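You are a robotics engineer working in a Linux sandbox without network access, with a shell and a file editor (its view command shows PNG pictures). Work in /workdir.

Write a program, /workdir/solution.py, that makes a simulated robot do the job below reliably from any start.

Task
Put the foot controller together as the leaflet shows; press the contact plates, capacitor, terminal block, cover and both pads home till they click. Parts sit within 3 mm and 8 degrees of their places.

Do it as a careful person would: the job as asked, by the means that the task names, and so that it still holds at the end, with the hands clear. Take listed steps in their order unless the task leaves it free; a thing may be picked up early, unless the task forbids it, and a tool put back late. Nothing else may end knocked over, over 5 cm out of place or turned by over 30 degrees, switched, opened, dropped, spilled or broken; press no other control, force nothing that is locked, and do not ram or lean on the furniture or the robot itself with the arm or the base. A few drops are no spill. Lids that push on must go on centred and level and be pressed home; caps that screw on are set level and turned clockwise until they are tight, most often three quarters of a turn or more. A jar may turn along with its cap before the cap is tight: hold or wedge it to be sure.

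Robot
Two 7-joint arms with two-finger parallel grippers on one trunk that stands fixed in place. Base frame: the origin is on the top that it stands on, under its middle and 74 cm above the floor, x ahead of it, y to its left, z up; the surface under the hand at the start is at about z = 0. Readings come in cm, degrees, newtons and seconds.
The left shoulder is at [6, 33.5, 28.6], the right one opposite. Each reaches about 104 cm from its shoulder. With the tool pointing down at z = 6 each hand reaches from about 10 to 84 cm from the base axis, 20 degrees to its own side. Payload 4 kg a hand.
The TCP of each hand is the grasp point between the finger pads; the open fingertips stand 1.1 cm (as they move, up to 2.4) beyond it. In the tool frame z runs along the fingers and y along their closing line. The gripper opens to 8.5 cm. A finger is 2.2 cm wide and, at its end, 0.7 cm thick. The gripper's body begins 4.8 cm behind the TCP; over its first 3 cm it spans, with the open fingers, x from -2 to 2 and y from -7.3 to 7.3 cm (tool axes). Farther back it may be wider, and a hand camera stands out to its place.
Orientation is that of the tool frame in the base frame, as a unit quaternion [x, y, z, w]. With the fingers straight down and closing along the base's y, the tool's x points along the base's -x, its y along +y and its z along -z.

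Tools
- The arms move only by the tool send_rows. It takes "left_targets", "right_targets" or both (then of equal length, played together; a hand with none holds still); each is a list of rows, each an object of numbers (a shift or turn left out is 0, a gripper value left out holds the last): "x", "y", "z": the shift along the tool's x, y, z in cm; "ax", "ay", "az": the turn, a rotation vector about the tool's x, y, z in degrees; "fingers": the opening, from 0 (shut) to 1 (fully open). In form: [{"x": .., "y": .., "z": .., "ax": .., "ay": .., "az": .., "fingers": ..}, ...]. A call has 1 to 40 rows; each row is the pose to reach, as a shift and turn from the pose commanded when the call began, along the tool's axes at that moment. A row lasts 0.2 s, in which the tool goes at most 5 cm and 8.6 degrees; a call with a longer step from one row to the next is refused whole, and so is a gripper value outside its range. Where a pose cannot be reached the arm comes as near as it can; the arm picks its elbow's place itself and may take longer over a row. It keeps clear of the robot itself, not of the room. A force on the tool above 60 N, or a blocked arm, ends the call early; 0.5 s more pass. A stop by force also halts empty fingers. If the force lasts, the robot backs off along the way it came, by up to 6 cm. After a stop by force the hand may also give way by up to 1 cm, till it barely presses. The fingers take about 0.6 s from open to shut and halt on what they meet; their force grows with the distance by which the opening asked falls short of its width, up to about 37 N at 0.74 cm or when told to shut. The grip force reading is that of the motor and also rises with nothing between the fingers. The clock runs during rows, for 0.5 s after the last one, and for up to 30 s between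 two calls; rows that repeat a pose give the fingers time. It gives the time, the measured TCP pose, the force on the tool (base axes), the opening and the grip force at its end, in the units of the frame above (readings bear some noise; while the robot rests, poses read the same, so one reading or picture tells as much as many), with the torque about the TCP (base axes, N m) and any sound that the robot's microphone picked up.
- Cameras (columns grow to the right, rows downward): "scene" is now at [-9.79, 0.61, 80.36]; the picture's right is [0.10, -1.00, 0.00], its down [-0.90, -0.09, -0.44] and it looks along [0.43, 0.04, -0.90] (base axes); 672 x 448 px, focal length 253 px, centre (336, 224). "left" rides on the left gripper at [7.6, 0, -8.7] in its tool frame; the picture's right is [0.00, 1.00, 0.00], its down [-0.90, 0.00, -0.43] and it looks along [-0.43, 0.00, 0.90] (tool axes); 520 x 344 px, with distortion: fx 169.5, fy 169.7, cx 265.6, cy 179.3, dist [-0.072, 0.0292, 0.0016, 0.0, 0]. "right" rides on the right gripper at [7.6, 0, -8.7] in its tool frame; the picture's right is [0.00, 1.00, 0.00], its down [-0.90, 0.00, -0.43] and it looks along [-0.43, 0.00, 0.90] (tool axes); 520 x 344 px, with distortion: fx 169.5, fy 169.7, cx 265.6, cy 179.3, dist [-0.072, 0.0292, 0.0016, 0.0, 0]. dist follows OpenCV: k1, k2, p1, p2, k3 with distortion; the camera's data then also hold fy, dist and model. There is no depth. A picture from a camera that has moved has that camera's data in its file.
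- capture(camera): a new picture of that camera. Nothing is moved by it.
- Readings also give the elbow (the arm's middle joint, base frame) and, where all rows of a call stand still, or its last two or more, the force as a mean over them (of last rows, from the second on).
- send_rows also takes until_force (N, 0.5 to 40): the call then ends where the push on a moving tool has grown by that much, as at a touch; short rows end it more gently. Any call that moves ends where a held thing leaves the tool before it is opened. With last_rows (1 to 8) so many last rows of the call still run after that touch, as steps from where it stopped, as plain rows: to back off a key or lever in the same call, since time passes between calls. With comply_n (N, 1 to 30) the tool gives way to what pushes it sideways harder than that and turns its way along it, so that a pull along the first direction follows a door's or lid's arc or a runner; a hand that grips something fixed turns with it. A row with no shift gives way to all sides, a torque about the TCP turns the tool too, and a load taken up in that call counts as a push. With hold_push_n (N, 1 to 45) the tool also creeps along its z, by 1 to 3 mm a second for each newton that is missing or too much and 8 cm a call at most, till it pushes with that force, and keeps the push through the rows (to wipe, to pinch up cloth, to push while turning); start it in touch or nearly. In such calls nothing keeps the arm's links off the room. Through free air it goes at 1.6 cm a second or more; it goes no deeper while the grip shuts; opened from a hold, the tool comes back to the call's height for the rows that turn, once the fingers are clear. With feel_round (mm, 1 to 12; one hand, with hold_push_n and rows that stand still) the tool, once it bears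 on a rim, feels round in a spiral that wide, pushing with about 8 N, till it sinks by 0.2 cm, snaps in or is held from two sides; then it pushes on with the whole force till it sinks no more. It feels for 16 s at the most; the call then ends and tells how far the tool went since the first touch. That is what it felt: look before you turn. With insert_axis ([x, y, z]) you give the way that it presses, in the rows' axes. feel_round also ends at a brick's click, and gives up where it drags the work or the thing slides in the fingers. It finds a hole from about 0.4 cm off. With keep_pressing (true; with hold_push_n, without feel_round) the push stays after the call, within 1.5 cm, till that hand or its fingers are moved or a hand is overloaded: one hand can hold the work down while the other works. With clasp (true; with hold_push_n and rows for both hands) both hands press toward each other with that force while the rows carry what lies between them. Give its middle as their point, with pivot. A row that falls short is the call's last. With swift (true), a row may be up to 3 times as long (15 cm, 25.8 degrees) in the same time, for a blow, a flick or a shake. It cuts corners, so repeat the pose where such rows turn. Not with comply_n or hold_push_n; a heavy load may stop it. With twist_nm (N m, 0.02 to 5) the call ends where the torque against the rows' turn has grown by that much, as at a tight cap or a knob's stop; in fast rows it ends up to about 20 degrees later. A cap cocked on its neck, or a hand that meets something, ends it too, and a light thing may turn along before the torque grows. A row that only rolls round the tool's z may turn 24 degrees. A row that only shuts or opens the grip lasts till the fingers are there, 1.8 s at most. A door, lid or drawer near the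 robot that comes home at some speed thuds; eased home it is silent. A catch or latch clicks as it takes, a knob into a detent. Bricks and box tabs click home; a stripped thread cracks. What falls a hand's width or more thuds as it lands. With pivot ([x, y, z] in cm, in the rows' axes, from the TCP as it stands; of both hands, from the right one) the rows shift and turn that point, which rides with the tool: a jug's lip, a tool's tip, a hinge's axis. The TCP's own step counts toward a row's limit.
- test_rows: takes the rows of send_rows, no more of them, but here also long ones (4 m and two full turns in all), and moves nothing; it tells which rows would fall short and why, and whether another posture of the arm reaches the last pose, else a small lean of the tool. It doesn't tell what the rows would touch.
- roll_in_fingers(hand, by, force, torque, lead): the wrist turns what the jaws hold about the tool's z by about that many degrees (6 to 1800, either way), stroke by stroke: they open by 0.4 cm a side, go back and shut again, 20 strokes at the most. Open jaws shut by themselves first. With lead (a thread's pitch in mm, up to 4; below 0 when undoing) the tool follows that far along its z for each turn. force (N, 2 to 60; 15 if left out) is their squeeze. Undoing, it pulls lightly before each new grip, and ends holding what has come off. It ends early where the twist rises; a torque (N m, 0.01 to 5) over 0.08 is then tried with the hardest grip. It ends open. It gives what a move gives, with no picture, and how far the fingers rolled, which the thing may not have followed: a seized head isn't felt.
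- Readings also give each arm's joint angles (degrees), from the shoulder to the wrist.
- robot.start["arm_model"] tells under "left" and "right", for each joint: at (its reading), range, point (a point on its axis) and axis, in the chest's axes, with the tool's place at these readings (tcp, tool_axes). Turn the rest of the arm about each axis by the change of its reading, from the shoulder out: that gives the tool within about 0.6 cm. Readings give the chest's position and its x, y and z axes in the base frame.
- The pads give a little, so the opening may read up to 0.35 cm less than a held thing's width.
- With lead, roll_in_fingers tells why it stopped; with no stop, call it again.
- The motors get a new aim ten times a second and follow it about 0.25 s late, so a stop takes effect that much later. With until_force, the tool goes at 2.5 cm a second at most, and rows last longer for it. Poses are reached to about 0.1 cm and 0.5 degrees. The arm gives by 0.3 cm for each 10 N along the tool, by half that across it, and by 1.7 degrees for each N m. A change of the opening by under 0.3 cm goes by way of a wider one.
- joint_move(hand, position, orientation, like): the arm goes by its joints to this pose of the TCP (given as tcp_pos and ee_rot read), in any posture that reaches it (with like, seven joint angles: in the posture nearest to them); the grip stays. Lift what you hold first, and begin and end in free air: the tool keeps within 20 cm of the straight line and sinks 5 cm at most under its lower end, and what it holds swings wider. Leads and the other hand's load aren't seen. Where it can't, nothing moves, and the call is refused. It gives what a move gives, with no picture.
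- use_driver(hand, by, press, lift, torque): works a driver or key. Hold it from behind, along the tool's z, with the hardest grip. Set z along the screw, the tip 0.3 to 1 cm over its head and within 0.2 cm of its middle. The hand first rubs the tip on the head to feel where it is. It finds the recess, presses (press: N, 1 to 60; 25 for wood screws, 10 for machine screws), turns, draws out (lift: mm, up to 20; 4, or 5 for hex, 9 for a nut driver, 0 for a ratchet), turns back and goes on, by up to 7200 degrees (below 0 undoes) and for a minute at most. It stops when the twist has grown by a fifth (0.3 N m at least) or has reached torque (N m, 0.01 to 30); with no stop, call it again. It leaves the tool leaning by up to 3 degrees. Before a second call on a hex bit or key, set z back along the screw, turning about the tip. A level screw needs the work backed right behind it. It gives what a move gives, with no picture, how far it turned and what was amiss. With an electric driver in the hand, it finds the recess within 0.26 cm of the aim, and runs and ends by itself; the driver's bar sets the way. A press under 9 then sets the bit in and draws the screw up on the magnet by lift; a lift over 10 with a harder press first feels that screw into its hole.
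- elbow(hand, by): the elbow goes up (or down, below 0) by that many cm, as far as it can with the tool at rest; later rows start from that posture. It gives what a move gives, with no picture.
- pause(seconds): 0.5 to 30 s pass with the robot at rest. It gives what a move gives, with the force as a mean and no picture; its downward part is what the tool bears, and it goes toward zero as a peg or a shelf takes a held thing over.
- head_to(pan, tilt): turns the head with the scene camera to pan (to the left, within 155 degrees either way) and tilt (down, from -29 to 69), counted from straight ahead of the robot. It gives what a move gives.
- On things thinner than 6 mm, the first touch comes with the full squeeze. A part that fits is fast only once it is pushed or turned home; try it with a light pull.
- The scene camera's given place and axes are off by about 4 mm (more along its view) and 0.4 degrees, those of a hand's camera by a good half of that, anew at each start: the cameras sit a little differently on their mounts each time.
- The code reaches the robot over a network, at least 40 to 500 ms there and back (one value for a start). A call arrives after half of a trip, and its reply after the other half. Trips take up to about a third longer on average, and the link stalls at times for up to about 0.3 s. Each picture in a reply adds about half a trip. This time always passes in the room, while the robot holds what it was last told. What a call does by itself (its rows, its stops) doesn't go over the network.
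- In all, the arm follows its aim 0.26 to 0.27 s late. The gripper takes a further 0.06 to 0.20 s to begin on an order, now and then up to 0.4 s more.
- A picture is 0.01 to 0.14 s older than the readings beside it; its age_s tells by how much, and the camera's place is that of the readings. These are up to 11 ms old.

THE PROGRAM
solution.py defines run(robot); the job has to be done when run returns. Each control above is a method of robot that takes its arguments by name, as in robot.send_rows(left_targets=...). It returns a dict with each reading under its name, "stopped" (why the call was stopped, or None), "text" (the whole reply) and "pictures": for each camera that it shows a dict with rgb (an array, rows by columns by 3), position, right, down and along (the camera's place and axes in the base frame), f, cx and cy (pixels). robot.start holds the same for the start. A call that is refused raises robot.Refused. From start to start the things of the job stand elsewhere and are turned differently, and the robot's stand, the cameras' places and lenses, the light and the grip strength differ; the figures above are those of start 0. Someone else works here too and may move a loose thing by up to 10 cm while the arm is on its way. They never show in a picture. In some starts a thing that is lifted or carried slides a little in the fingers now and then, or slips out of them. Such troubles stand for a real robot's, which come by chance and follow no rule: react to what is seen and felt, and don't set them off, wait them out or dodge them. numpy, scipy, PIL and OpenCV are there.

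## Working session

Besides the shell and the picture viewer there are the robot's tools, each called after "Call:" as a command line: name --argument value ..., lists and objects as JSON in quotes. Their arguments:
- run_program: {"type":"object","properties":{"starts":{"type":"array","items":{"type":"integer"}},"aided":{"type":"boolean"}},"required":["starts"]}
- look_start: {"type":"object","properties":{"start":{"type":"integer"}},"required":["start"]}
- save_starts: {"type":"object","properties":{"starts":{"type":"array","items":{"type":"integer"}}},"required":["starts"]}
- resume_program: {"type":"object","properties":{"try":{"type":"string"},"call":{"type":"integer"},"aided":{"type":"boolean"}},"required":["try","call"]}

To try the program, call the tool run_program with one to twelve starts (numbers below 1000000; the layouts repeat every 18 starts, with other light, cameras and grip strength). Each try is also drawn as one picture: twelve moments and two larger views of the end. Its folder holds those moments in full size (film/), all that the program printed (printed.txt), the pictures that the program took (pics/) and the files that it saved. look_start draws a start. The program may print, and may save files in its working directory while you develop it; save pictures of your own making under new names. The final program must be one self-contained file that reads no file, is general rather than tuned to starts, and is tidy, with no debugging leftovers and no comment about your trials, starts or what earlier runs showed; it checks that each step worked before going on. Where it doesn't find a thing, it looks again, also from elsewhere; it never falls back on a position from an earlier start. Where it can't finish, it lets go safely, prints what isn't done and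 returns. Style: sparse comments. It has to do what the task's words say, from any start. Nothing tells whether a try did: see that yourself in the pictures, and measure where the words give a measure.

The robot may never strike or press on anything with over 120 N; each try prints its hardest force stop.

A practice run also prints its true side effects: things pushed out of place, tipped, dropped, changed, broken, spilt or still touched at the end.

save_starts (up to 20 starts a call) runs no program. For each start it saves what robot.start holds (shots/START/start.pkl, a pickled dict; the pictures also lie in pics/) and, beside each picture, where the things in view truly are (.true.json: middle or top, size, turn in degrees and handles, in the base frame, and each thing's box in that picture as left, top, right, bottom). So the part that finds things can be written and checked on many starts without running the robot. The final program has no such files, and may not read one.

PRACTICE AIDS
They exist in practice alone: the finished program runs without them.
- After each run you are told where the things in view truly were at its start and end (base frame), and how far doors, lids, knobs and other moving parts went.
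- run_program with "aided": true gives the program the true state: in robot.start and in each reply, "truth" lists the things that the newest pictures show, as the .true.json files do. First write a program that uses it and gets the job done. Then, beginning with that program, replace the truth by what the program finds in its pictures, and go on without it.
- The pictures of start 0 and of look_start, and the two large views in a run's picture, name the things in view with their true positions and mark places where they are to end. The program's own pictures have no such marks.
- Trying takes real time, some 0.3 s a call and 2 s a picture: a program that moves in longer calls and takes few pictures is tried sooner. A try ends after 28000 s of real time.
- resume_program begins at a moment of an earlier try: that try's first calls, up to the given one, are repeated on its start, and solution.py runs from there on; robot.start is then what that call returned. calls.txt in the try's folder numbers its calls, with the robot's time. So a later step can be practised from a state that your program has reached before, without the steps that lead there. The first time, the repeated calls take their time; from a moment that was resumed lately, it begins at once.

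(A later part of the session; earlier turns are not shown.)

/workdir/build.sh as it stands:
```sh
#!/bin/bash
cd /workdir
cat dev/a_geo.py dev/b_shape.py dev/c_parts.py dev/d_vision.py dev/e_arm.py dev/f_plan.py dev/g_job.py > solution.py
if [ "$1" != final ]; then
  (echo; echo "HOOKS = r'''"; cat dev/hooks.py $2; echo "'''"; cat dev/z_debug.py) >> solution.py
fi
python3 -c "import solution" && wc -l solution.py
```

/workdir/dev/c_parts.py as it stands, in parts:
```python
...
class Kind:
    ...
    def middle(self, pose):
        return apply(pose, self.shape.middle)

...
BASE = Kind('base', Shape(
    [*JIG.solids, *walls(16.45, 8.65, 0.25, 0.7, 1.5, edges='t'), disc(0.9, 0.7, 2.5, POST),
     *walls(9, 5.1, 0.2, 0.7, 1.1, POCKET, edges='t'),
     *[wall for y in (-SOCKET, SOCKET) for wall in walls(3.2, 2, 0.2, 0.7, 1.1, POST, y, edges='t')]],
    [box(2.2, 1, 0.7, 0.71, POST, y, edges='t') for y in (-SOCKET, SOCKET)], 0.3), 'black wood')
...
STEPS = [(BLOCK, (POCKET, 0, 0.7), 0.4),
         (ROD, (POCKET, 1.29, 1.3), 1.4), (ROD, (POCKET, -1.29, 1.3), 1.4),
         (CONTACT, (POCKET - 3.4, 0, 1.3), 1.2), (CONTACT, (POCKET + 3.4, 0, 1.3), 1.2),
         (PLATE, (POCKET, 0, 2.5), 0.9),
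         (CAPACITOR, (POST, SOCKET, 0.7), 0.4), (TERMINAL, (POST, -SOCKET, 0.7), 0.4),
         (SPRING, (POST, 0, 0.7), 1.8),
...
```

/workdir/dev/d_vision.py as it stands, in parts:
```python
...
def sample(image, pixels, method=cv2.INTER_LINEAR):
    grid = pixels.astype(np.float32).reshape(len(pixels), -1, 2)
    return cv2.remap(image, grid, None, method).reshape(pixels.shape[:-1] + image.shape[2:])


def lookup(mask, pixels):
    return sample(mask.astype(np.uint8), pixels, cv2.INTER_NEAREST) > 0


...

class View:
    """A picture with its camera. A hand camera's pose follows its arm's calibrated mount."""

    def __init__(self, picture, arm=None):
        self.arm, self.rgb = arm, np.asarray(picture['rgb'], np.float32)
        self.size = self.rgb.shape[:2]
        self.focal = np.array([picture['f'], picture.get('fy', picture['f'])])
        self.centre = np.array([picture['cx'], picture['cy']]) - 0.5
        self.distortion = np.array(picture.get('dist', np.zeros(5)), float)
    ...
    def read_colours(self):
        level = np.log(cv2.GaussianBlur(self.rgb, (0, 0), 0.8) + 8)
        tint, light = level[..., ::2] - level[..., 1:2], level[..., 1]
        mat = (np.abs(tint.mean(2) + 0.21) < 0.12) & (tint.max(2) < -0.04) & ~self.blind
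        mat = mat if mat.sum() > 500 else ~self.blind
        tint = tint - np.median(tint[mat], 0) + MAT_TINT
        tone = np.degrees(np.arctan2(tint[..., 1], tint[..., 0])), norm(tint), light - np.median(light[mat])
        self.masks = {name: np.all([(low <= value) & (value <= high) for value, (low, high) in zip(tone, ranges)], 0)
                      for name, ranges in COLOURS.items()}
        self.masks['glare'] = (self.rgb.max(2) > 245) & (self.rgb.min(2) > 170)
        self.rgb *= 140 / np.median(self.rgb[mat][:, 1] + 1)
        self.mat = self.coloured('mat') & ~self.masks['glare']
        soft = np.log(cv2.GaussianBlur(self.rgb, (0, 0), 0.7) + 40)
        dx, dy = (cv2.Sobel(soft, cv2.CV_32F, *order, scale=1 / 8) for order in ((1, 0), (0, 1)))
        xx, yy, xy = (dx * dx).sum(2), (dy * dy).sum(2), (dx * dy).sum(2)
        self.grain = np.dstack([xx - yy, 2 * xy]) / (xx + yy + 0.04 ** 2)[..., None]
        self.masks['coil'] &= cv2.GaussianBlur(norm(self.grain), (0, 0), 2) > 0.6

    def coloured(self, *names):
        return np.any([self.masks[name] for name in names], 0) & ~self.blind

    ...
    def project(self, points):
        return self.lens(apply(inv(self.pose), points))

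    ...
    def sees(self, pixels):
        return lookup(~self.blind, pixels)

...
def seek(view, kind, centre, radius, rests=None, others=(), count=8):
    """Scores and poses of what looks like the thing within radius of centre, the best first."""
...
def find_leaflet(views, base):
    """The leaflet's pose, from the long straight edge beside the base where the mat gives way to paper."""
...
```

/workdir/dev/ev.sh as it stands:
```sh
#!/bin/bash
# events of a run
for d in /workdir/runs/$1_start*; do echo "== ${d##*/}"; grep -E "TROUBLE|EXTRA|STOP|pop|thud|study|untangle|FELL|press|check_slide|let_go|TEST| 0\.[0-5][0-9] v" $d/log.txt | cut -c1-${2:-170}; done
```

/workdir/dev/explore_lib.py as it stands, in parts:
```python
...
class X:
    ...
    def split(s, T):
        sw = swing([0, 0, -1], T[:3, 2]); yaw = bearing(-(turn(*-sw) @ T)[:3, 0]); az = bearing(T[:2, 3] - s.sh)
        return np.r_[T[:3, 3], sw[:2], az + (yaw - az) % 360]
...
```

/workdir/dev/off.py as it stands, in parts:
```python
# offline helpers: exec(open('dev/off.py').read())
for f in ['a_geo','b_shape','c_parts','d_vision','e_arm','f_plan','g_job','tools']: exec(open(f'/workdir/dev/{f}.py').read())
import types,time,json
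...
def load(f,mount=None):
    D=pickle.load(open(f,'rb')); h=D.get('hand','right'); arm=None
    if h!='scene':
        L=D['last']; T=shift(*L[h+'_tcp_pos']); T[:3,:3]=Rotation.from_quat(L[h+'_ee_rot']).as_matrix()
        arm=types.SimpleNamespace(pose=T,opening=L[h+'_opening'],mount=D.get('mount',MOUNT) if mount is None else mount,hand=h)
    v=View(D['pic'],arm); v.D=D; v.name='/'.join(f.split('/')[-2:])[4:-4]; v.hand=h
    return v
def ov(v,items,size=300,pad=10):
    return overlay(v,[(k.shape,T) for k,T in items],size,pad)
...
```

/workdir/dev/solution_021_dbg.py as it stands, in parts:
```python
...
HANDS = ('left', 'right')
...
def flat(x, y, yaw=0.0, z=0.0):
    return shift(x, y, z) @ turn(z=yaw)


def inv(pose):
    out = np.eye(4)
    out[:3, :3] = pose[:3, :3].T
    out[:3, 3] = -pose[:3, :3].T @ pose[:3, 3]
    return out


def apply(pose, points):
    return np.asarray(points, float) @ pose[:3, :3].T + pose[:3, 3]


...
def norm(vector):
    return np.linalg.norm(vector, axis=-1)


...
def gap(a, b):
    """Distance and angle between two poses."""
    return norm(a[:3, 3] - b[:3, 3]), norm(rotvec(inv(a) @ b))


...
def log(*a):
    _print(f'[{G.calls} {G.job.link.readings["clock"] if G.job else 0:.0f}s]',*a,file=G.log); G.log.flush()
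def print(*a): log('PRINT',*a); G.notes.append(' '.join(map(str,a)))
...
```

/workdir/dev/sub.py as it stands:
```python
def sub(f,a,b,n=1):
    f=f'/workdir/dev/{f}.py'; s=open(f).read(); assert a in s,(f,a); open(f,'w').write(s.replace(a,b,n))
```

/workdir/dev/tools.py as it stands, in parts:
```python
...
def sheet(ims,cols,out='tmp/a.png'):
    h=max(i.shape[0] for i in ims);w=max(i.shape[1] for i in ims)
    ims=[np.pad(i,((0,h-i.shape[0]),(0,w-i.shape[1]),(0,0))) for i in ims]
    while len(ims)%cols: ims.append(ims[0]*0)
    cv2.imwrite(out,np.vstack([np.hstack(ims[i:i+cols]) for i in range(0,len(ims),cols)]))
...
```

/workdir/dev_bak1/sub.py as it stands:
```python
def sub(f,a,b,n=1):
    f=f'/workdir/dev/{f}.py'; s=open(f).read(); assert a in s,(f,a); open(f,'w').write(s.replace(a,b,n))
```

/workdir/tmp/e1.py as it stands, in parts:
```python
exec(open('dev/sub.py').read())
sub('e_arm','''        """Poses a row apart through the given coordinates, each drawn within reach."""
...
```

```bash
cd /workdir; cat > tmp/t35.py <<'EOF'
exec(open('dev/off.py').read())
from multiprocessing import Pool
cv2.setNumThreads(1)
def one(n):
    S=pickle.load(open(f'shots/{n}/start.pkl','rb')); L=n%18
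    base=flat(55.42,39.3,-135) if L in(3,4,5,7,11) else flat(21.4 if L==14 else 26.4,17 if L in(8,12) else 12,-90)
    v=View(S['pictures']['scene']); r=seek(v,BASE,np.array([35,0]),75)
    lf=find_leaflet([v],r[0][1])
    rgb=S['pictures']['right']['rgb']; w=View(S['pictures']['right'])
    return f"{n} L{L} base {r[0][0]:.2f} err {gap(r[0][1],base)[0]:.1f} 2nd {max([s for s,p in r if gap(p,base)[0]>5]+[0]):.2f} leaf {None if lf is None else apply(inv(base),lf[:3,3])[:2].round()} "+' '.join(str(np.array(S[h+'_joint angles'])[[0,1,2,6]].astype(int)) for h in HANDS)+f' mat {np.median(rgb[w.mat],0).astype(int)}'
with Pool(2) as P: print('\n'.join(P.map(one,range(int(sys.argv[1]),int(sys.argv[2])))))
EOF
OMP_NUM_THREADS=1 OPENBLAS_NUM_THREADS=1 python3 tmp/t35.py 200 240 | tr -s ' '
```

```text
200 L2 base 0.79 err 0.8 2nd 0.42 leaf [ 3. 34.] [ -14 28 26 -138] [ 43 17 0 135] mat [111 120 93]
201 L3 base 0.74 err 1.4 2nd 0.36 leaf [-4. 33.] [ 13 9 40 -151] [ 47 21 0 132] mat [131 144 124]
202 L4 base 0.74 err 0.8 2nd 0.38 leaf [-2. 34.] [ -2 20 36 -140] [ 51 28 0 128] mat [151 170 135]
203 L5 base 0.65 err 1.2 2nd 0.38 leaf [ 2. 33.] [ -23 22 21 -134] [ 51 28 1 129] mat [156 183 155]
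204 L6 base 0.80 err 1.1 2nd 0.41 leaf [ 5. 33.] [ 13 15 33 -157] [ 43 22 -2 133] mat [121 136 110]
205 L7 base 0.70 err 0.3 2nd 0.35 leaf [-1. 32.] [ -10 4 25 -144] [ 49 23 0 131] mat [145 165 139]
206 L8 base 0.79 err 0.8 2nd 0.41 leaf [ 1. 35.] [ 10 13 35 -155] [ 50 25 1 130] mat [115 134 111]
207 L9 base 0.73 err 0.6 2nd 0.42 leaf [10. 33.] [ 29 18 61 -144] [ 43 21 -2 133] mat [113 126 104]
208 L10 base 0.80 err 0.8 2nd 0.43 leaf [-2. 33.] [ 35 15 69 -143] [ 48 23 0 131] mat [ 99 115 92]
209 L11 base 0.72 err 1.0 2nd 0.38 leaf [ 1. 36.] [ 26 15 61 -142] [ 52 26 2 129] mat [135 149 111]
210 L12 base 0.77 err 0.6 2nd 0.43 leaf [-1. 36.] [ -7 25 38 -135] [ 51 25 0 129] mat [115 136 111]
211 L13 base 0.74 err 0.4 2nd 0.42 leaf [-4. 34.] [ -19 14 21 -137] [ 49 26 0 130] mat [153 176 140]
212 L14 base 0.76 err 0.7 2nd 0.42 leaf [ 3. 34.] [ 24 21 57 -144] [ 46 21 0 133] mat [142 156 123]
213 L15 base 0.46 err 43.1 2nd 0.46 leaf None [-38 15 -52 165] [ 35 15 -9 135] mat [131 138 104]
214 L16 base 0.79 err 0.6 2nd 0.42 leaf [-1. 35.] [ 0 30 42 -138] [ 31 15 -12 135] mat [106 125 98]
215 L17 base 0.75 err 1.2 2nd 0.40 leaf [-1. 36.] [ 2 16 34 -146] [ 48 24 0 131] mat [148 163 135]
216 L0 base 0.79 err 0.8 2nd 0.45 leaf [ 2. 34.] [ -3 25 36 -138] [ 47 21 1 133] mat [106 122 98]
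217 L1 base 0.77 err 0.4 2nd 0.45 leaf [ 8. 33.] [ -14 22 26 -136] [ 46 23 -2 131] mat [122 137 109]
218 L2 base 0.77 err 0.5 2nd 0.40 leaf [ 3. 33.] [ 12 13 38 -154] [ 45 20 0 134] mat [116 129 101]
219 L3 base 0.73 err 1.1 2nd 0.36 leaf [-2. 34.] [ -16 5 21 -142] [ 51 24 4 132] mat [116 136 113]
220 L4 base 0.72 err 0.2 2nd 0.37 leaf [-3. 33.] [ 21 15 53 -146] [ 51 28 0 128] mat [138 152 126]
221 L5 base 0.64 err 0.9 2nd 0.42 leaf [-4. 34.] [ 2 8 36 -145] [ 47 20 1 133] mat [199 211 170]
222 L6 base 0.77 err 0.6 2nd 0.39 leaf [ 5. 33.] [ 13 18 39 -152] [ 47 23 0 132] mat [121 133 101]
223 L7 base 0.70 err 0.9 2nd 0.35 leaf [-0. 32.] [ -10 23 29 -138] [ 51 26 0 128] mat [166 185 156]
224 L8 base 0.75 err 0.6 2nd 0.41 leaf [ 1. 34.] [ 32 25 66 -143] [ 48 26 0 131] mat [129 149 124]
225 L9 base 0.78 err 1.2 2nd 0.45 leaf [ 9. 35.] [ 11 18 36 -151] [ 46 19 0 134] mat [141 155 120]
226 L10 base 0.77 err 0.7 2nd 0.40 leaf [-2. 32.] [ 0 7 31 -148] [ 48 25 0 132] mat [128 141 114]
227 L11 base 0.66 err 0.7 2nd 0.35 leaf [ 1. 35.] [ 5 22 38 -144] [ 51 26 0 128] mat [132 153 120]
228 L12 base 0.79 err 0.5 2nd 0.44 leaf [ 0. 36.] [ 3 20 39 -142] [ 52 23 5 132] mat [ 90 110 92]
229 L13 base 0.77 err 0.4 2nd 0.41 leaf [-4. 34.] [ -3 19 33 -143] [ 50 27 0 129] mat [ 94 108 85]
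230 L14 base 0.79 err 0.6 2nd 0.43 leaf [ 3. 33.] [ 4 18 32 -152] [ 45 19 0 134] mat [116 135 111]
231 L15 base 0.71 err 0.5 2nd 0.45 leaf [ 5. 34.] [117 -35 67 127] [ 9 35 -33 139] mat [112 119 93]
232 L16 base 0.76 err 0.9 2nd 0.40 leaf [ 1. 34.] [ 11 21 38 -150] [ 19 26 -22 137] mat [124 143 123]
233 L17 base 0.79 err 0.7 2nd 0.41 leaf [-2. 35.] [ -22 24 20 -136] [ 44 37 -3 132] mat [112 132 108]
234 L0 base 0.76 err 0.1 2nd 0.41 leaf [ 1. 34.] [ -14 27 26 -137] [ 41 18 -3 134] mat [113 126 98]
235 L1 base 0.79 err 0.2 2nd 0.42 leaf [ 9. 33.] [ -4 24 39 -136] [ 44 19 -1 134] mat [126 149 122]
236 L2 base 0.79 err 0.3 2nd 0.39 leaf [ 3. 34.] [ 4 19 34 -148] [ 45 20 0 134] mat [130 152 128]
237 L3 base 0.70 err 1.6 2nd 0.37 leaf [-5. 33.] [ -23 26 22 -133] [ 49 23 0 131] mat [145 171 154]
238 L4 base 0.76 err 0.2 2nd 0.39 leaf [-4. 34.] [ -10 26 30 -137] [ 52 23 5 133] mat [124 146 123]
239 L5 base 0.72 err 0.8 2nd 0.34 leaf [-3. 34.] [ -30 22 11 -138] [ 46 22 0 132] mat [136 153 125]
```

```bash
cd /workdir && ./build.sh dbg
```

```text
1604 solution.py
```

Call:
run_program --starts '[213,231,221,232,233,105]' --aided true

```text
start 213: the program ran to its end; ended at 29 s after 18 calls; force stops 0; side effects: none; picture: runs/026_start213/film.png
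truly, at the start (base frame, cm): porcelain block middle [23.0, 35.4, 1.3], turned -79.0 degrees; carbon rod middle [31.4, 35.5, 1.4], turned -90.0 degrees; carbon rod middle [36.4, 35.5, 1.4], turned -90.0 degrees; porcelain plate middle [43.1, 7.9, 0.4], turned -174.0 degrees; return spring middle [17.1, 28.9, 1.1], turned -79.0 degrees; plunger middle [32.1, -14.9, 1.7], turned 66.0 degrees; contact plate middle [11.7, 7.8, 1.1], turned -124.0 degrees; contact plate middle [17.7, 33.8, 1.1], turned 4.0 degrees; capacitor middle [43.0, 27.9, 1.0], turned -122.0 degrees; terminal block middle [28.6, -8.2, 0.9], turned -6.0 degrees; controller cover middle [13.8, -12.9, 2.0], turned -14.0 degrees; toe pad middle [15.7, 2.4, 0.6], turned 161.0 degrees; heel pad middle [39.0, -19.4, 0.6], turned -99.0 degrees; controller leaflet middle [59.8, 6.9, 13.3], turned -91.0 degrees; armature middle [39.9, -28.1, 6.7], turned -90.0 degrees; controller base middle [26.4, 12.0, 1.3], turned -90.0 degrees
truly, at the end (base frame, cm): porcelain block middle [23.0, 35.4, 1.3], turned -79.0 degrees; carbon rod middle [31.4, 35.5, 1.4], turned -90.0 degrees; carbon rod middle [36.4, 35.5, 1.4], turned -90.0 degrees; porcelain plate middle [43.1, 7.9, 0.4], turned -174.0 degrees; return spring middle [17.1, 28.9, 1.1], turned -79.0 degrees; plunger middle [32.1, -14.9, 1.7], turned 66.0 degrees; contact plate middle [11.7, 7.8, 1.1], turned -124.0 degrees; contact plate middle [17.7, 33.8, 1.1], turned 4.0 degrees; capacitor middle [43.0, 27.9, 1.0], turned -122.0 degrees; terminal block middle [28.6, -8.2, 0.9], turned -6.0 degrees; controller cover middle [13.8, -12.9, 2.0], turned -14.0 degrees; toe pad middle [15.7, 2.4, 0.6], turned 161.0 degrees; heel pad middle [39.0, -19.4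, 0.6], turned -99.0 degrees; armature middle [39.9, -28.1, 6.7], turned -90.0 degrees; controller leaflet middle [59.8, 6.9, 13.3], turned -91.0 degrees; oil ring middle [31.9, -24.9, 0.4], turned -90.0 degrees
done 0 cpu 10 | Looking again: the base is nowhere to be seen. | Stopped: the base is nowhere to be seen. Not fitted: porcelain block, carbon rod, carbon rod, contact plate, contact plate, porcelain plate, capacitor, terminal block, spring, plunger, cover, heel pad, toe pad.

start 231: the program ran to its end; ended at 738 s after 461 calls; force stops 0; side effects: none; picture: runs/026_start231/film.png
truly, at the start (base frame, cm): porcelain block middle [23.0, 35.4, 1.3], turned -79.0 degrees; carbon rod middle [31.4, 35.5, 1.4], turned -90.0 degrees; carbon rod middle [36.4, 35.5, 1.4], turned -90.0 degrees; porcelain plate middle [43.1, 7.9, 0.4], turned -174.0 degrees; return spring middle [17.1, 28.9, 1.1], turned -79.0 degrees; plunger middle [32.1, -14.9, 1.7], turned 66.0 degrees; contact plate middle [11.7, 7.8, 1.1], turned -124.0 degrees; contact plate middle [17.7, 33.8, 1.1], turned 4.0 degrees; capacitor middle [43.0, 27.9, 1.0], turned -122.0 degrees; terminal block middle [28.6, -8.2, 0.9], turned -6.0 degrees; controller cover middle [13.8, -12.9, 2.0], turned -14.0 degrees; toe pad middle [15.7, 2.4, 0.6], turned 161.0 degrees; heel pad middle [39.0, -19.4, 0.6], turned -99.0 degrees; controller leaflet middle [59.8, 6.9, 13.3], turned -91.0 degrees; armature middle [39.9, -28.1, 6.7], turned -90.0 degrees; controller base middle [26.4, 12.0, 1.3], turned -90.0 degrees
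truly, at the end (base frame, cm): porcelain block middle [26.4, 15.1, 2.0], turned -90.0 degrees; porcelain plate middle [26.5, 15.2, 2.9], turned -90.0 degrees; plunger middle [26.4, 7.2, 3.2], turned 87.0 degrees; contact plate middle [26.4, 11.7, 2.4], turned -90.0 degrees; capacitor middle [29.3, 7.1, 1.7], turned -89.0 degrees; terminal block middle [23.5, 7.1, 1.6], turned 90.0 degrees; controller cover middle [26.4, 11.9, 3.1], turned -90.0 degrees; toe pad middle [26.4, 7.2, 4.7], turned 110.0 degrees; heel pad middle [26.4, 13.4, 4.9], turned -90.0 degrees; top end bell middle [24.9, -70.0, 2.5], turned -90.0 degrees; folded blue t-shirt middle [23.6, 53.5, 3.1], turned -89.0 degrees; red sock middle [27.1, 76.2, 0.7], its own corners (two of the hem, then the upper outer ends) [[13.8, 88.8, 1.5], [22.6, 69.3, 0.3], [44.6, 67.9, 0.8], [44.6, 75.4, 1.3]], the middle of its top edge [25.3, 78.4, 0.5], 100% lying open; red sock middle [27.1, 76.3, 0.2], its own corners (two of the hem, then the upper outer ends) [[13.6, 89.1, 0.5], [22.5, 69.3, 0.1], [44.7, 67.9, 0.2], [44.6, 75.6, 0.2]], the middle of its top edge [25.3, 78.6, 0.1], 100% lying open; folded blue t-shirt middle [23.9, 53.9, 1.0], turned -91.0 degrees; thrust collar middle [37.4, -50.0, 0.4], turned -90.0 degrees; bronze bush middle [31.9, -43.5, 0.9], turned -90.0 degrees
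done 13 cpu 62 | The porcelain block: it does not go in. | The spring: it does not go in. | The foot controller is assembled.

start 221: the program ran to its end; ended at 514 s after 360 calls; force stops 0; side effects: none; picture: runs/026_start221/film.png
truly, at the start (base frame, cm): porcelain block middle [60.8, 27.5, 1.3], turned 172.0 degrees; carbon rod middle [75.6, 52.4, 1.4], turned -135.0 degrees; carbon rod middle [79.1, 48.9, 1.4], turned -135.0 degrees; porcelain plate middle [87.5, 47.8, 0.4], turned -89.0 degrees; return spring middle [44.5, 26.5, 1.1], turned -156.0 degrees; plunger middle [45.4, 4.6, 1.7], turned 145.0 degrees; contact plate middle [59.1, 57.4, 1.1], turned 39.0 degrees; contact plate middle [77.9, 40.5, 1.1], turned -97.0 degrees; capacitor middle [70.5, 40.8, 1.0], turned -70.0 degrees; terminal block middle [45.9, 19.8, 0.9], turned 148.0 degrees; controller cover middle [34.5, 36.5, 2.0], turned -58.0 degrees; toe pad middle [37.7, 17.8, 0.6], turned -154.0 degrees; heel pad middle [51.3, 24.6, 0.6], turned -175.0 degrees; armature middle [36.6, 1.4, 6.7], turned -135.0 degrees; stud sleeve middle [31.5, -3.7, 4.5], turned -135.0 degrees; stud sleeve middle [27.4, -7.8, 4.5], turned -135.0 degrees
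truly, at the end (base frame, cm): controller cover middle [55.4, 39.3, 3.1], turned -135.0 degrees; toe pad middle [52.0, 36.0, 4.7], turned -172.0 degrees; heel pad middle [56.5, 40.4, 4.9], turned -135.0 degrees; stud sleeve middle [31.5, -3.7, 4.5], turned -135.0 degrees; stud sleeve middle [27.4, -7.8, 4.5], turned -135.0 degrees; armature middle [36.6, 1.4, 6.7], turned -135.0 degrees; motor leaflet middle [31.7, -31.0, 13.3], turned -135.0 degrees; bronze bush middle [24.0, 0.1, 0.9], turned -135.0 degrees; bronze bush middle [20.1, -3.8, 0.9], turned -135.0 degrees; oil ring middle [28.4, 4.5, 0.4], turned -135.0 degrees; studded end bell middle [16.9, 6.4, 6.0], turned -135.0 degrees; field ring middle [25.7, 14.6, 2.6], turned -135.0 degrees; thrust collar middle [19.4, -12.3, 0.4], turned -135.0 degrees; oil ring middle [33.2, 9.3, 0.4], turned -135.0 degrees
done 13 cpu 51 | The foot controller is assembled.

start 232: the program ran to its end; ended at 730 s after 356 calls; force stops 0; side effects: none; picture: runs/026_start232/film.png
truly, at the start (base frame, cm): porcelain block middle [35.2, 25.8, 1.3], turned -22.0 degrees; carbon rod middle [31.4, 35.5, 1.4], turned -90.0 degrees; carbon rod middle [36.4, 35.5, 1.4], turned -90.0 degrees; porcelain plate middle [47.4, 40.3, 0.4], turned -163.0 degrees; return spring middle [39.7, -9.8, 1.1], turned -3.0 degrees; plunger middle [42.1, 16.3, 1.7], turned -46.0 degrees; contact plate middle [7.9, 20.3, 1.1], turned -71.0 degrees; contact plate middle [36.0, 14.6, 1.1], turned 88.0 degrees; capacitor middle [20.0, 31.3, 1.0], turned -134.0 degrees; terminal block middle [41.0, -5.6, 0.9], turned -38.0 degrees; controller cover middle [23.2, -7.4, 2.0], turned -26.0 degrees; toe pad middle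 [37.0, -17.1, 0.6], turned 79.0 degrees; heel pad middle [48.2, -21.9, 0.6], turned -79.0 degrees; controller leaflet middle [60.4, 12.1, 13.3], turned -88.0 degrees; armature middle [39.9, -28.1, 6.7], turned -90.0 degrees; folded blue t-shirt middle [23.6, 53.5, 3.1], turned -89.0 degrees
truly, at the end (base frame, cm): porcelain block middle [26.4, 15.2, 2.0], turned 90.0 degrees; porcelain plate middle [26.5, 15.2, 2.9], turned -90.0 degrees; plunger middle [26.4, 7.1, 3.2], turned -58.0 degrees; contact plate middle [26.5, 11.8, 2.4], turned 90.0 degrees; contact plate middle [26.4, 18.6, 2.4], turned 90.0 degrees; controller cover middle [26.4, 12.0, 3.1], turned -90.0 degrees; toe pad middle [26.4, 7.1, 4.7], turned 67.0 degrees; heel pad middle [26.4, 13.5, 4.9], turned -90.0 degrees; top end bell middle [24.9, -70.0, 2.5], turned -90.0 degrees; folded blue t-shirt middle [23.6, 53.5, 3.1], turned -89.0 degrees; red sock middle [27.1, 76.2, 0.7], its own corners (two of the hem, then the upper outer ends) [[13.8, 88.8, 1.5], [22.6, 69.3, 0.3], [44.6, 67.9, 0.8], [44.6, 75.4, 1.3]], the middle of its top edge [25.3, 78.4, 0.5], 100% lying open; red sock middle [27.1, 76.3, 0.2], its own corners (two of the hem, then the upper outer ends) [[13.6, 89.1, 0.5], [22.5, 69.3, 0.1], [44.7, 67.9, 0.2], [44.6, 75.6, 0.2]], the middle of its top edge [25.3, 78.6, 0.1], 100% lying open; folded blue t-shirt middle [23.9, 53.9, 1.0], turned -91.0 degrees; bronze bush middle [31.9, -43.5, 0.9], turned -90.0 degrees; stud sleeve middle [39.9, -41.1, 4.5], turned -90.0 degrees; new gear middle [24.4, -94.5, 0.8], turned -90.0 degrees
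done 13 cpu 77 | The contact plate: a catch does not hold. | FELL HOME contact plate | The foot controller is assembled.

start 233: the program ran to its end; ended at 651 s after 330 calls; force stops 0; side effects: none; picture: runs/026_start233/film.png
truly, at the start (base frame, cm): porcelain block middle [14.5, 25.9, 1.3], turned -92.0 degrees; carbon rod middle [31.4, 36.0, 1.4], turned -90.0 degrees; carbon rod middle [36.4, 35.5, 1.4], turned -90.0 degrees; porcelain plate middle [39.3, 20.2, 0.4], turned 96.0 degrees; return spring middle [22.2, 0.0, 1.1], turned -158.0 degrees; plunger middle [42.1, 1.3, 1.7], turned 176.0 degrees; contact plate middle [28.5, 31.3, 1.1], turned -10.0 degrees; contact plate middle [42.7, 36.1, 1.1], turned -127.0 degrees; capacitor middle [45.1, 21.6, 1.0], turned 133.0 degrees; terminal block middle [15.3, 4.9, 0.9], turned -151.0 degrees; controller cover middle [20.0, -12.6, 2.0], turned -23.0 degrees; toe pad middle [40.3, 13.2, 0.6], turned 5.0 degrees; heel pad middle [38.1, -9.4, 0.6], turned 38.0 degrees; controller leaflet middle [62.1, 14.1, 13.3], turned -90.0 degrees; folded blue t-shirt middle [23.6, 53.5, 3.1], turned -89.0 degrees; folded blue t-shirt middle [23.9, 53.9, 1.0], turned -91.0 degrees
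truly, at the end (base frame, cm): porcelain block middle [26.4, 15.1, 2.0], turned -90.0 degrees; porcelain plate middle [26.4, 15.2, 2.9], turned 90.0 degrees; plunger middle [26.4, 7.2, 3.2], turned -152.0 degrees; contact plate middle [26.4, 18.5, 2.4], turned -91.0 degrees; contact plate middle [26.4, 11.7, 2.4], turned 89.0 degrees; capacitor middle [29.3, 7.2, 1.7], turned 90.0 degrees; terminal block middle [23.5, 7.2, 1.6], turned 90.0 degrees; controller cover middle [26.4, 12.0, 3.1], turned -90.0 degrees; toe pad middle [26.4, 7.2, 4.7], turned -6.0 degrees; heel pad middle [26.4, 13.5, 4.9], turned 90.0 degrees; top end bell middle [24.9, -70.0, 2.5], turned -90.0 degrees; folded blue t-shirt middle [23.6, 53.5, 3.1], turned -89.0 degrees; red sock middle [27.1, 76.2, 0.7], its own corners (two of the hem, then the upper outer ends) [[13.8, 88.8, 1.5], [22.6, 69.3, 0.3], [44.6, 67.9, 0.8], [44.6, 75.4, 1.3]], the middle of its top edge [25.3, 78.4, 0.5], 100% lying open; red sock middle [27.1, 76.3, 0.2], its own corners (two of the hem, then the upper outer ends) [[13.6, 89.1, 0.5], [22.5, 69.3, 0.1], [44.7, 67.9, 0.2], [44.6, 75.6, 0.2]], the middle of its top edge [25.3, 78.6, 0.1], 100% lying open; folded blue t-shirt middle [23.9, 53.9, 1.0], turned -91.0 degrees; thrust collar middle [37.4, -50.0, 0.4], turned -90.0 degrees
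done 13 cpu 51 | The foot controller is assembled.

start 105: the program ran to its end; ended at 550 s after 333 calls; force stops 0; side effects: none; picture: runs/026_start105/film.png
truly, at the start (base frame, cm): porcelain block middle [23.0, 35.4, 1.3], turned -79.0 degrees; carbon rod middle [31.4, 35.5, 1.4], turned -90.0 degrees; carbon rod middle [36.4, 35.5, 1.4], turned -90.0 degrees; porcelain plate middle [43.1, 7.9, 0.4], turned -174.0 degrees; return spring middle [17.1, 28.9, 1.1], turned -79.0 degrees; plunger middle [32.1, -14.9, 1.7], turned 66.0 degrees; contact plate middle [11.7, 7.8, 1.1], turned -124.0 degrees; contact plate middle [17.7, 33.8, 1.1], turned 4.0 degrees; capacitor middle [43.0, 27.9, 1.0], turned -122.0 degrees; terminal block middle [28.6, -8.2, 0.9], turned -6.0 degrees; controller cover middle [13.8, -12.9, 2.0], turned -14.0 degrees; toe pad middle [15.7, 2.4, 0.6], turned 161.0 degrees; heel pad middle [39.0, -19.4, 0.6], turned -99.0 degrees; controller leaflet middle [59.8, 6.9, 13.3], turned -91.0 degrees; armature middle [39.9, -28.1, 6.7], turned -90.0 degrees; oil ring middle [31.9, -24.9, 0.4], turned -90.0 degrees
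truly, at the end (base frame, cm): porcelain block middle [26.4, 15.2, 2.0], turned -91.0 degrees; porcelain plate middle [26.4, 15.2, 2.9], turned -90.0 degrees; plunger middle [26.4, 7.2, 3.2], turned -17.0 degrees; contact plate middle [26.4, 11.8, 2.4], turned -91.0 degrees; capacitor middle [29.3, 7.2, 1.7], turned -90.0 degrees; terminal block middle [23.5, 7.2, 1.6], turned 90.0 degrees; controller cover middle [26.4, 12.0, 3.1], turned -90.0 degrees; toe pad middle [26.4, 7.2, 4.7], turned 111.0 degrees; heel pad middle [26.4, 13.5, 4.9], turned -90.0 degrees; top end bell middle [24.9, -70.0, 2.5], turned -90.0 degrees; folded blue t-shirt middle [23.6, 53.5, 3.1], turned -89.0 degrees; red sock middle [27.1, 76.2, 0.7], its own corners (two of the hem, then the upper outer ends) [[13.8, 88.8, 1.5], [22.6, 69.3, 0.3], [44.6, 67.9, 0.8], [44.6, 75.4, 1.3]], the middle of its top edge [25.3, 78.4, 0.5], 100% lying open; red sock middle [27.1, 76.3, 0.2], its own corners (two of the hem, then the upper outer ends) [[13.6, 89.1, 0.5], [22.5, 69.3, 0.1], [44.7, 67.9, 0.2], [44.6, 75.6, 0.2]], the middle of its top edge [25.3, 78.6, 0.1], 100% lying open; folded blue t-shirt middle [23.9, 53.9, 1.0], turned -91.0 degrees; thrust collar middle [37.4, -50.0, 0.4], turned -90.0 degrees; bronze bush middle [31.9, -43.5, 0.9], turned -90.0 degrees
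done 13 cpu 48 | The foot controller is assembled.
```

```bash
cd /workdir && ./build.sh final; dev/ev.sh $(ls runs | tail -1 | cut -c1-3) 200
```

```text
1522 solution.py
== 026_start105
[159 253s] press contact plate
[228 354s] check_slide v42 b[ 4.74 -2.85  2.85] lean 0 ERR [-0.05 -0.04 -0.05] yaw -0.1 ttilt 1
[234 364s] press terminal block
[237 375s]   TEST right hand would fall short: row 22 (row 22: the arm would meet the other arm; short by 0.4 cm and 0.0 degrees; another posture of the arm reaches the last pose)
== 026_start213
== 026_start221
[136 193s] close_look contact plate 0.57 v27 b[-16.7   14.86   1.09] lean 0 ERR [-0.14  0.09 -0.01] yaw 0.3 ttilt 0
[164 226s] close_look contact plate 0.57 v34 b[-16.71  14.89   1.09] lean 0 ERR [-0.12  0.07 -0.01] yaw 0.4 ttilt 0
[168 230s] close_look contact plate 0.00 v35 none
[180 242s] close_look contact plate 0.00 v38 none
[185 251s] close_look TROUBLE no hand can look there
[221 312s] study porcelain plate 0.99 v45 b[-0.7  13.34  0.4 ] lean 0 ERR [ 0.06  0.06 -0.  ] yaw -0.1 ttilt 0
== 026_start231
[67 109s] check_slide v15 b[-3.31  0.1   3.35] lean 0 ERR [0.   0.   0.05] yaw 0.2 ttilt 0
[87 133s] insert TROUBLE it does not go in
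[92 142s] let_go b[ -3.01 -22.     1.28] le
[104 160s] study porcelain block 0.90 v18 b[ -2.98 -21.93   1.27] lean 0 ERR [-0.02 -0.03 -0.03] yaw -0.1 ttilt 0
[149 234s] untangle [-59.0, 11.9, 1.3, 85.2, 0.0, 82.7, 0.5]
[280 443s] press terminal block
[285 463s]   EXTRA {'right hand out of reach, approached as far as the arm can': 'row 16 (row 16: the arm would meet the other arm; short by 0.5 cm and 0.0 degrees)'}
[286 464s] close_look TROUBLE the right arm was held up
[287 464s]   TEST right hand would fall short: row 1, 2, 3, 4, 5, 6, 7, 8 (row 1: the arm would meet the other arm; short by 1.0 cm and 8.0 degrees; another posture of the arm reaches the last pose)
[328 514s] check_slide v55 b[ 4.82 -0.02  4.54] lean 0 ERR [-0.13 -0.03 -0.06] yaw 0.0 ttilt 1
[348 541s] insert TROUBLE it does not go in
[353 551s] let_go b[-0.02 -9.98  1.08] lean 
[365 567s] study spring 0.83 v58 b[-0.15 -9.97  1.08] lean 0 ERR [ 0.01  0.03 -0.03] yaw 0.0 ttilt 0
== 026_start232
[133 255s] check_slide v28 b[-3.28 -1.28  4.22] lean 0 ERR [ 0.03 -0.02 -0.08] yaw 0.2 ttilt 10
[171 334s] press contact plate
[171 334s] secure TROUBLE a catch does not hold
[174 339s] let_go b[-6.6  -0.    2.39] lean 
[186 360s] study contact plate 0.73 v35 b[-6.59  0.04  2.32] lean 1 ERR [ 0.06 -0.01 -0.08] yaw 0.2 ttilt 0
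[192 397s] PRINT FELL HOME contact plate
== 026_start233
```

```bash
cd /workdir && cat > tmp/t36.py <<'EOF'
exec(open('dev/off.py').read())
S=pickle.load(open('shots/213/start.pkl','rb')); print(S['left_tcp_pos'],S['right_tcp_pos'])
vs=[View(S['pictures']['scene'])]+[load(f) for f in sorted(glob.glob('runs/026_start213/v00[123]*'))]
ims=[]
for v in vs:
    print([(round(s,2),p[:2,3].round()) for s,p in seek(v,BASE,np.array([35,0]),75)[:3]])
    ims.append(v.rgb[...,::-1].clip(0,255).astype(np.uint8))
sheet(ims,2)
EOF
python3 tmp/t36.py; head -22 runs/026_start231/log.txt | cut -c1-170; grep fit_mounts runs/026_start231/log.txt | tail -1; grep -B9 -A22 "check_slide v55" runs/026_start231/log.txt | cut -c1-120
```

```text
[43.9, 31.98, 33.78] [37.35, -4.59, 34.56]
[(0.46, array([62., 36.])), (0.43, array([ -4., -27.])), (0.42, array([ -4., -41.]))]
[]
[(0.5, array([63., 36.])), (0.47, array([61., 35.])), (0.45, array([-4., 31.]))]
[(0.18, array([ 88., -10.]))]
[23 37s] fit_mounts [26.41 11.99 -0.  ] -89.92 [ 7.6  0.  -8.7] [0. 0. 0.] [ 8.02  0.1  -9.23] [ 0.19  0.37 -0.11]
[49 63s] fit_mounts [26.4 12.  -0. ] -89.98 [ 7.6  0.  -8.7] [0. 0. 0.] [ 8.08  0.13 -9.24] [-0.01  0.28 -0.11]
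[49 63s] take_stock []
[54 92s] close_look porcelain block 0.99 v13 b[-23.44  -3.33   1.28] lean 0 ERR [ 0.06  0.03 -0.03] yaw 0.4 ttilt 0
[55 92s] choose right cost 1.8 w 4.5 o 5.7 fit True lean 8>8 up 1
[59 98s] probe False [-0.11  0.02 -0.27]
[60 99s] pick 
[61 103s] carry  open 4.5 F 37.0
[62 105s] probe True [-0.01 -0.02  1.26]
[64 107s] probe True [0.05 0.07 1.22]
[67 109s] check_slide v15 b[-3.31  0.1   3.35] lean 0 ERR [0.   0.   0.05] yaw 0.2 ttilt 0
[68 111s] probe True [-0.06 -0.09  1.22]
[70 113s] probe True [0.03 0.08 1.45]
[72 116s] probe True [ 0.02 -0.1   1.37]
[74 118s] probe True [-0.18 -0.12  1.51]
[76 120s] probe True [-0.11 -0.1   1.37]
[78 122s] probe True [ 0.01 -0.06  1.55]
[80 125s] probe True [0.01 0.03 1.5 ]
[82 127s] probe True [ 0.04 -0.11  1.45]
[84 130s] probe True [0.02 0.02 1.24]
[86 132s] probe True [-0.    0.15  1.55]
[87 133s] insert TROUBLE it does not go in
[170 262s] fit_mounts [26.38 11.98 -0.  ] -89.94 [ 7.63 -0.08 -8.56] [ 0.05 -0.12 -0.18] [ 8.07  0.15 -9.24] [-0.01  0.25 -0.14]
[286 464s] close_look TROUBLE the right arm was held up
[287 464s]   TEST right hand would fall short: row 1, 2, 3, 4, 5, 6, 7, 8 (row 1: the arm would meet the other arm; shor
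[315 498s] close_look spring 0.72 v53 b[-16.84  -9.47   1.08] lean 0 ERR [-0.21 -0.09 -0.03] yaw 0.0 ttilt 0
[316 498s] choose right cost 1.2 w 1.6 o 2.8 fit True lean 8>8 up 1
[320 504s] probe False [ 0.13 -0.17  0.19]
[321 505s] pick 
[322 508s] carry  open 1.62 F 37.3
[323 510s] probe True [ 0.03 -0.06  2.49]
[325 513s] probe True [ 0.   -0.03  2.58]
[328 514s] check_slide v55 b[ 4.82 -0.02  4.54] lean 0 ERR [-0.13 -0.03 -0.06] yaw 0.0 ttilt 1
[329 516s] probe True [-0.01  0.02  2.49]
[331 519s] probe True [-0.02  0.17  2.75]
[333 522s] probe True [-0.03 -0.05  2.47]
[335 524s] probe True [ 0.08 -0.05  2.56]
[337 527s] probe True [-0.02 -0.02  2.53]
[339 529s] probe True [ 0.   -0.01  2.74]
[341 532s] probe True [-0.03 -0.01  2.74]
[343 534s] probe True [-0.02 -0.07  2.6 ]
[345 537s] probe True [ 0.01 -0.05  2.58]
[347 540s] probe True [0.   0.04 2.1 ]
[348 541s] insert TROUBLE it does not go in
[348 541s] PRINT The spring: it does not go in.
[350 546s] carry  open 1.62 F 37.8
[351 548s] probe True [-0.01  0.02  0.95]
[353 551s] let_go b[-0.02 -9.98  1.08] lean 
[365 567s] study spring 0.83 v58 b[-0.15 -9.97  1.08] lean 0 ERR [ 0.01  0.03 -0.03] yaw 0.0 ttilt 0
[366 567s] choose right cost 0.2 w 1.6 o 2.8 fit True lean 0>0 up 1
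[370 582s] probe False [-0.05 -0.04 -0.07]
[371 584s] pick 
[372 588s] carry  open 1.6 F 37.1
[373 589s] probe True [-0.02 -0.07  2.54]
[375 592s] probe True [0.1  0.05 1.82]
```

View /workdir/tmp/a.png

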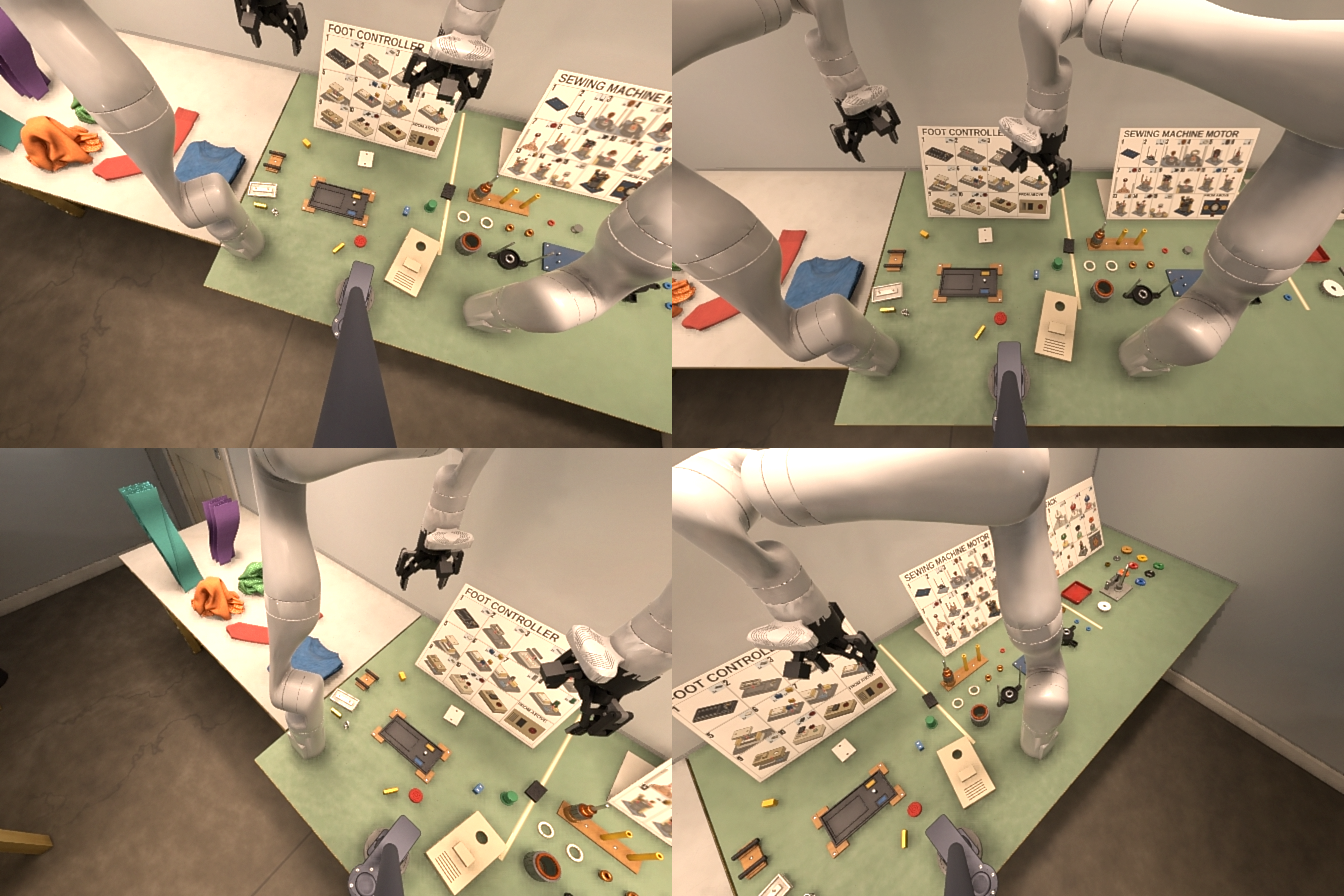

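```bash
cd /workdir; cat > tmp/t37.py <<'EOF'
exec(open('dev/off.py').read())
R=[]
for d in sorted(glob.glob('shots/*')):
    n=int(d.split('/')[1]); S=pickle.load(open(d+'/start.pkl','rb')); L=n%18
    base=flat(55.42,39.3,-135) if L in(3,4,5,7,11) else flat(21.4 if L==14 else 26.4,17 if L in(8,12) else 12,-90)
    for c,P in S['pictures'].items():
        v=View(P); level=np.log(cv2.GaussianBlur(P['rgb'].astype(np.float32),(0,0),0.8)+8); tint=level[...,::2]-level[...,1:2]
        if c!='scene': v.blind[200:]=True
        px=v.project(apply(base,np.dstack(np.meshgrid(np.arange(-27,30,.5),np.arange(-15,22,.5),0))))
        ok=v.sees(px)
        if ok.sum()<800: continue
        t=np.median(sample(tint,px)[ok],0)
        R.append((n,c=='scene',-t.mean(),(t[0]-t[1])/2,lookup(v.mat,px)[ok].mean()))
R=np.array(R)
for s in (1,0):
    Q=R[R[:,1]==s]; print(s,len(Q),'g',np.percentile(Q[:,2],[0,5,50,95,100]),Q[:,2].std().round(3),'w',np.percentile(Q[:,3],[0,5,50,95,100]),Q[:,3].std().round(3),'corr',np.polyfit(Q[:,3],Q[:,2],1),'margin',np.sort(Q[:,2]-Q[:,3])[:6]); print(Q[Q[:,4].argsort()[:4]])
EOF
python3 tmp/t37.py
```

```text
1 62 g [0.126 0.136 0.156 0.183 0.19 ] 0.015 w [-0.029 -0.006  0.045  0.089  0.157] 0.033 corr [-0.003  0.158] margin [-0.018  0.024  0.053  0.064  0.064  0.065]
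[[213.      1.      0.139   0.157   0.   ]
 [212.      1.      0.166   0.058   0.666]
 [230.      1.      0.155   0.031   0.67 ]
 [ 14.      1.      0.17    0.029   0.67 ]]
0 124 g [0.113 0.132 0.156 0.177 0.187] 0.015 w [-0.071  0.005  0.046  0.087  0.119] 0.029 corr [0.073 0.153] margin [0.03  0.044 0.05  0.055 0.062 0.063]
[[205.      0.      0.136   0.021   0.589]
 [ 11.      0.      0.181   0.07    0.59 ]
 [205.      0.      0.141   0.025   0.593]
 [223.      0.      0.133   0.031   0.595]]
```

```bash
cd /workdir && python3 - <<'EOF'
exec(open('dev/sub.py').read())
sub('d_vision',"""        mat = (np.abs(tint.mean(2) + 0.21) < 0.12) & (tint.max(2) < -0.04) & ~self.blind
        mat = mat if mat.sum() > 500 else ~self.blind
""","""        mat = mat_pixels(tint, ~self.blind)
""")
sub('d_vision',"""class View:""",'''def mat_pixels(tint, usable):
    """The pixels of the commonest greenish tint, however warm or cool the light."""
    green, warm = -tint.mean(2), (tint[..., 0] - tint[..., 1]) / 2
    likely = usable * np.exp(-((green - 0.16) / 0.05) ** 2 - ((warm - 0.05) / 0.15) ** 2)
    ticks = np.arange(-0.5, 0.2, 0.01)
    counts = np.histogram2d(*tint.reshape(-1, 2).T, [ticks, ticks], weights=likely.ravel())[0]
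    peak = np.unravel_index(cv2.GaussianBlur(counts, (0, 0), 2).argmax(), counts.shape)
    mat = usable & (norm(tint - ticks[list(peak)] - 0.005) < 0.08)
    return mat if mat.sum() > 500 else usable


class View:''')
EOF
cat > tmp/t38.py <<'EOF'
exec(open('dev/off.py').read())
from multiprocessing import Pool
cv2.setNumThreads(1)
def one(d):
    out=[]
    for f in sorted(glob.glob(d+'/v*.pkl')):
        v=load(f); rgb=v.D['pic']['rgb'].astype(np.float32)
        level=np.log(cv2.GaussianBlur(rgb,(0,0),0.8)+8); tint=level[...,::2]-level[...,1:2]
        old=(np.abs(tint.mean(2)+0.21)<0.12)&(tint.max(2)<-0.04)&~v.blind
        a=np.median(tint[old],0); b=np.median(tint[mat_pixels(tint,~v.blind)],0)
        dev=[norm(np.median(tint[mat_pixels(tint-b+np.float32([w-g,-w-g]),~v.blind)],0)-b) for g,w in((.11,.18),(.2,.18),(.2,-.08),(.11,-.08))]
        out.append((norm(a-b),max(dev),v.name,int(np.argmax(dev))))
    return out
with Pool(2) as P: R=sum(P.map(one,sorted(glob.glob('runs/02[26]_*'))),[])
print(len(R),np.percentile([r[0] for r in R],[50,90,99,100]),np.percentile([r[1] for r in R],[50,90,99,100]))
for k in (0,1): print([(round(float(r[k]),3),r[2][:34],r[3]) for r in sorted(R,key=lambda r:-r[k])[:6]])
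EOF
OMP_NUM_THREADS=1 OPENBLAS_NUM_THREADS=1 python3 tmp/t38.py; python3 tmp/t36.py | cut -c1-70; for d in runs/0{17,19,21,22,26}_*; do grep -m1 -A1 "\] carry" $d/log.txt | tail -1 | sed 's/.* \([-0-9.]*\) *\]$/\1/'; done | sort | tr '\n' ' '
cat > tmp/t39.py <<'EOF'
exec(open('dev/off.py').read())
ims=[]
for a in sys.argv[1:]:
    s,n=a.split(':'); v=load(glob.glob(f'runs/{s}/v{int(n):03d}_*')[0]); D=v.D; k=STEPS[D['index']][0]; P=D['poses'][D['index']]
    sc,p=seek(v,k,k.middle(P),5)[0]; print(a,sc)
    v.rgb=D['pic']['rgb'].astype(np.float32); ims.append(ov(v,[(k,p)],250,20))
    v.rgb=np.dstack([v.coloured(*k.colours),v.mat,v.masks['glare']]).astype(np.float32)*255; ims.append(ov(v,[(k,p)],250,20))
sheet(ims,4)
EOF
python3 tmp/t39.py 026_start221:27 026_start221:34
```

```text
912 [0.    0.001 0.002 0.435] [0.    0.    0.    0.176]
[(0.435, 'start213/v002_x_', 0), (0.435, 'start213/v005_x_', 0), (0.133, 'start213/v001_x_', 1), (0.132, 'start213/v006_x_', 1), (0.13, 'start213/v003_x_', 1), (0.129, 'start213/v004_x_', 1)]
[(0.176, 'start39/v012_x_', 2), (0.0, 'start37/v059_heel-pad_close_look', 0), (0.0, 'start37/v006_x_survey', 1), (0.0, 'start37/v002_x_calibrate', 1), (0.0, 'start37/v051_plunger_survey', 1), (0.0, 'start37/v056_plunger_inspect', 1)]
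[43.9, 31.98, 33.78] [37.35, -4.59, 34.56]
[(0.73, array([27., 12.])), (0.43, array([ 89., -12.])), (0.41, array(
[(0.74, array([26., 12.])), (0.42, array([ 86., -18.])), (0.4, array([
[(0.73, array([27., 12.])), (0.4, array([-1., 50.])), (0.4, array([ 85
[(0.73, array([26., 12.])), (0.45, array([ 89., -10.])), (0.45, array(
    0.99 0.99 1.01 1.01 1.01 1.02 1.02 1.02 1.02 1.02 1.02 1.03 1.03 1.04 1.04 1.06 1.07 1.23 1.26 1.26 1.27 1.28 1.28 1.29 1.32 1.32 1.38 1.42 1.55 [58 101s] PRINT The porcelain block: it slipped out. [58 98s] PRINT The porcelain block: it slipped out. 026_start221:27 0.5703950524330139
026_start221:34 0.5752593278884888
```

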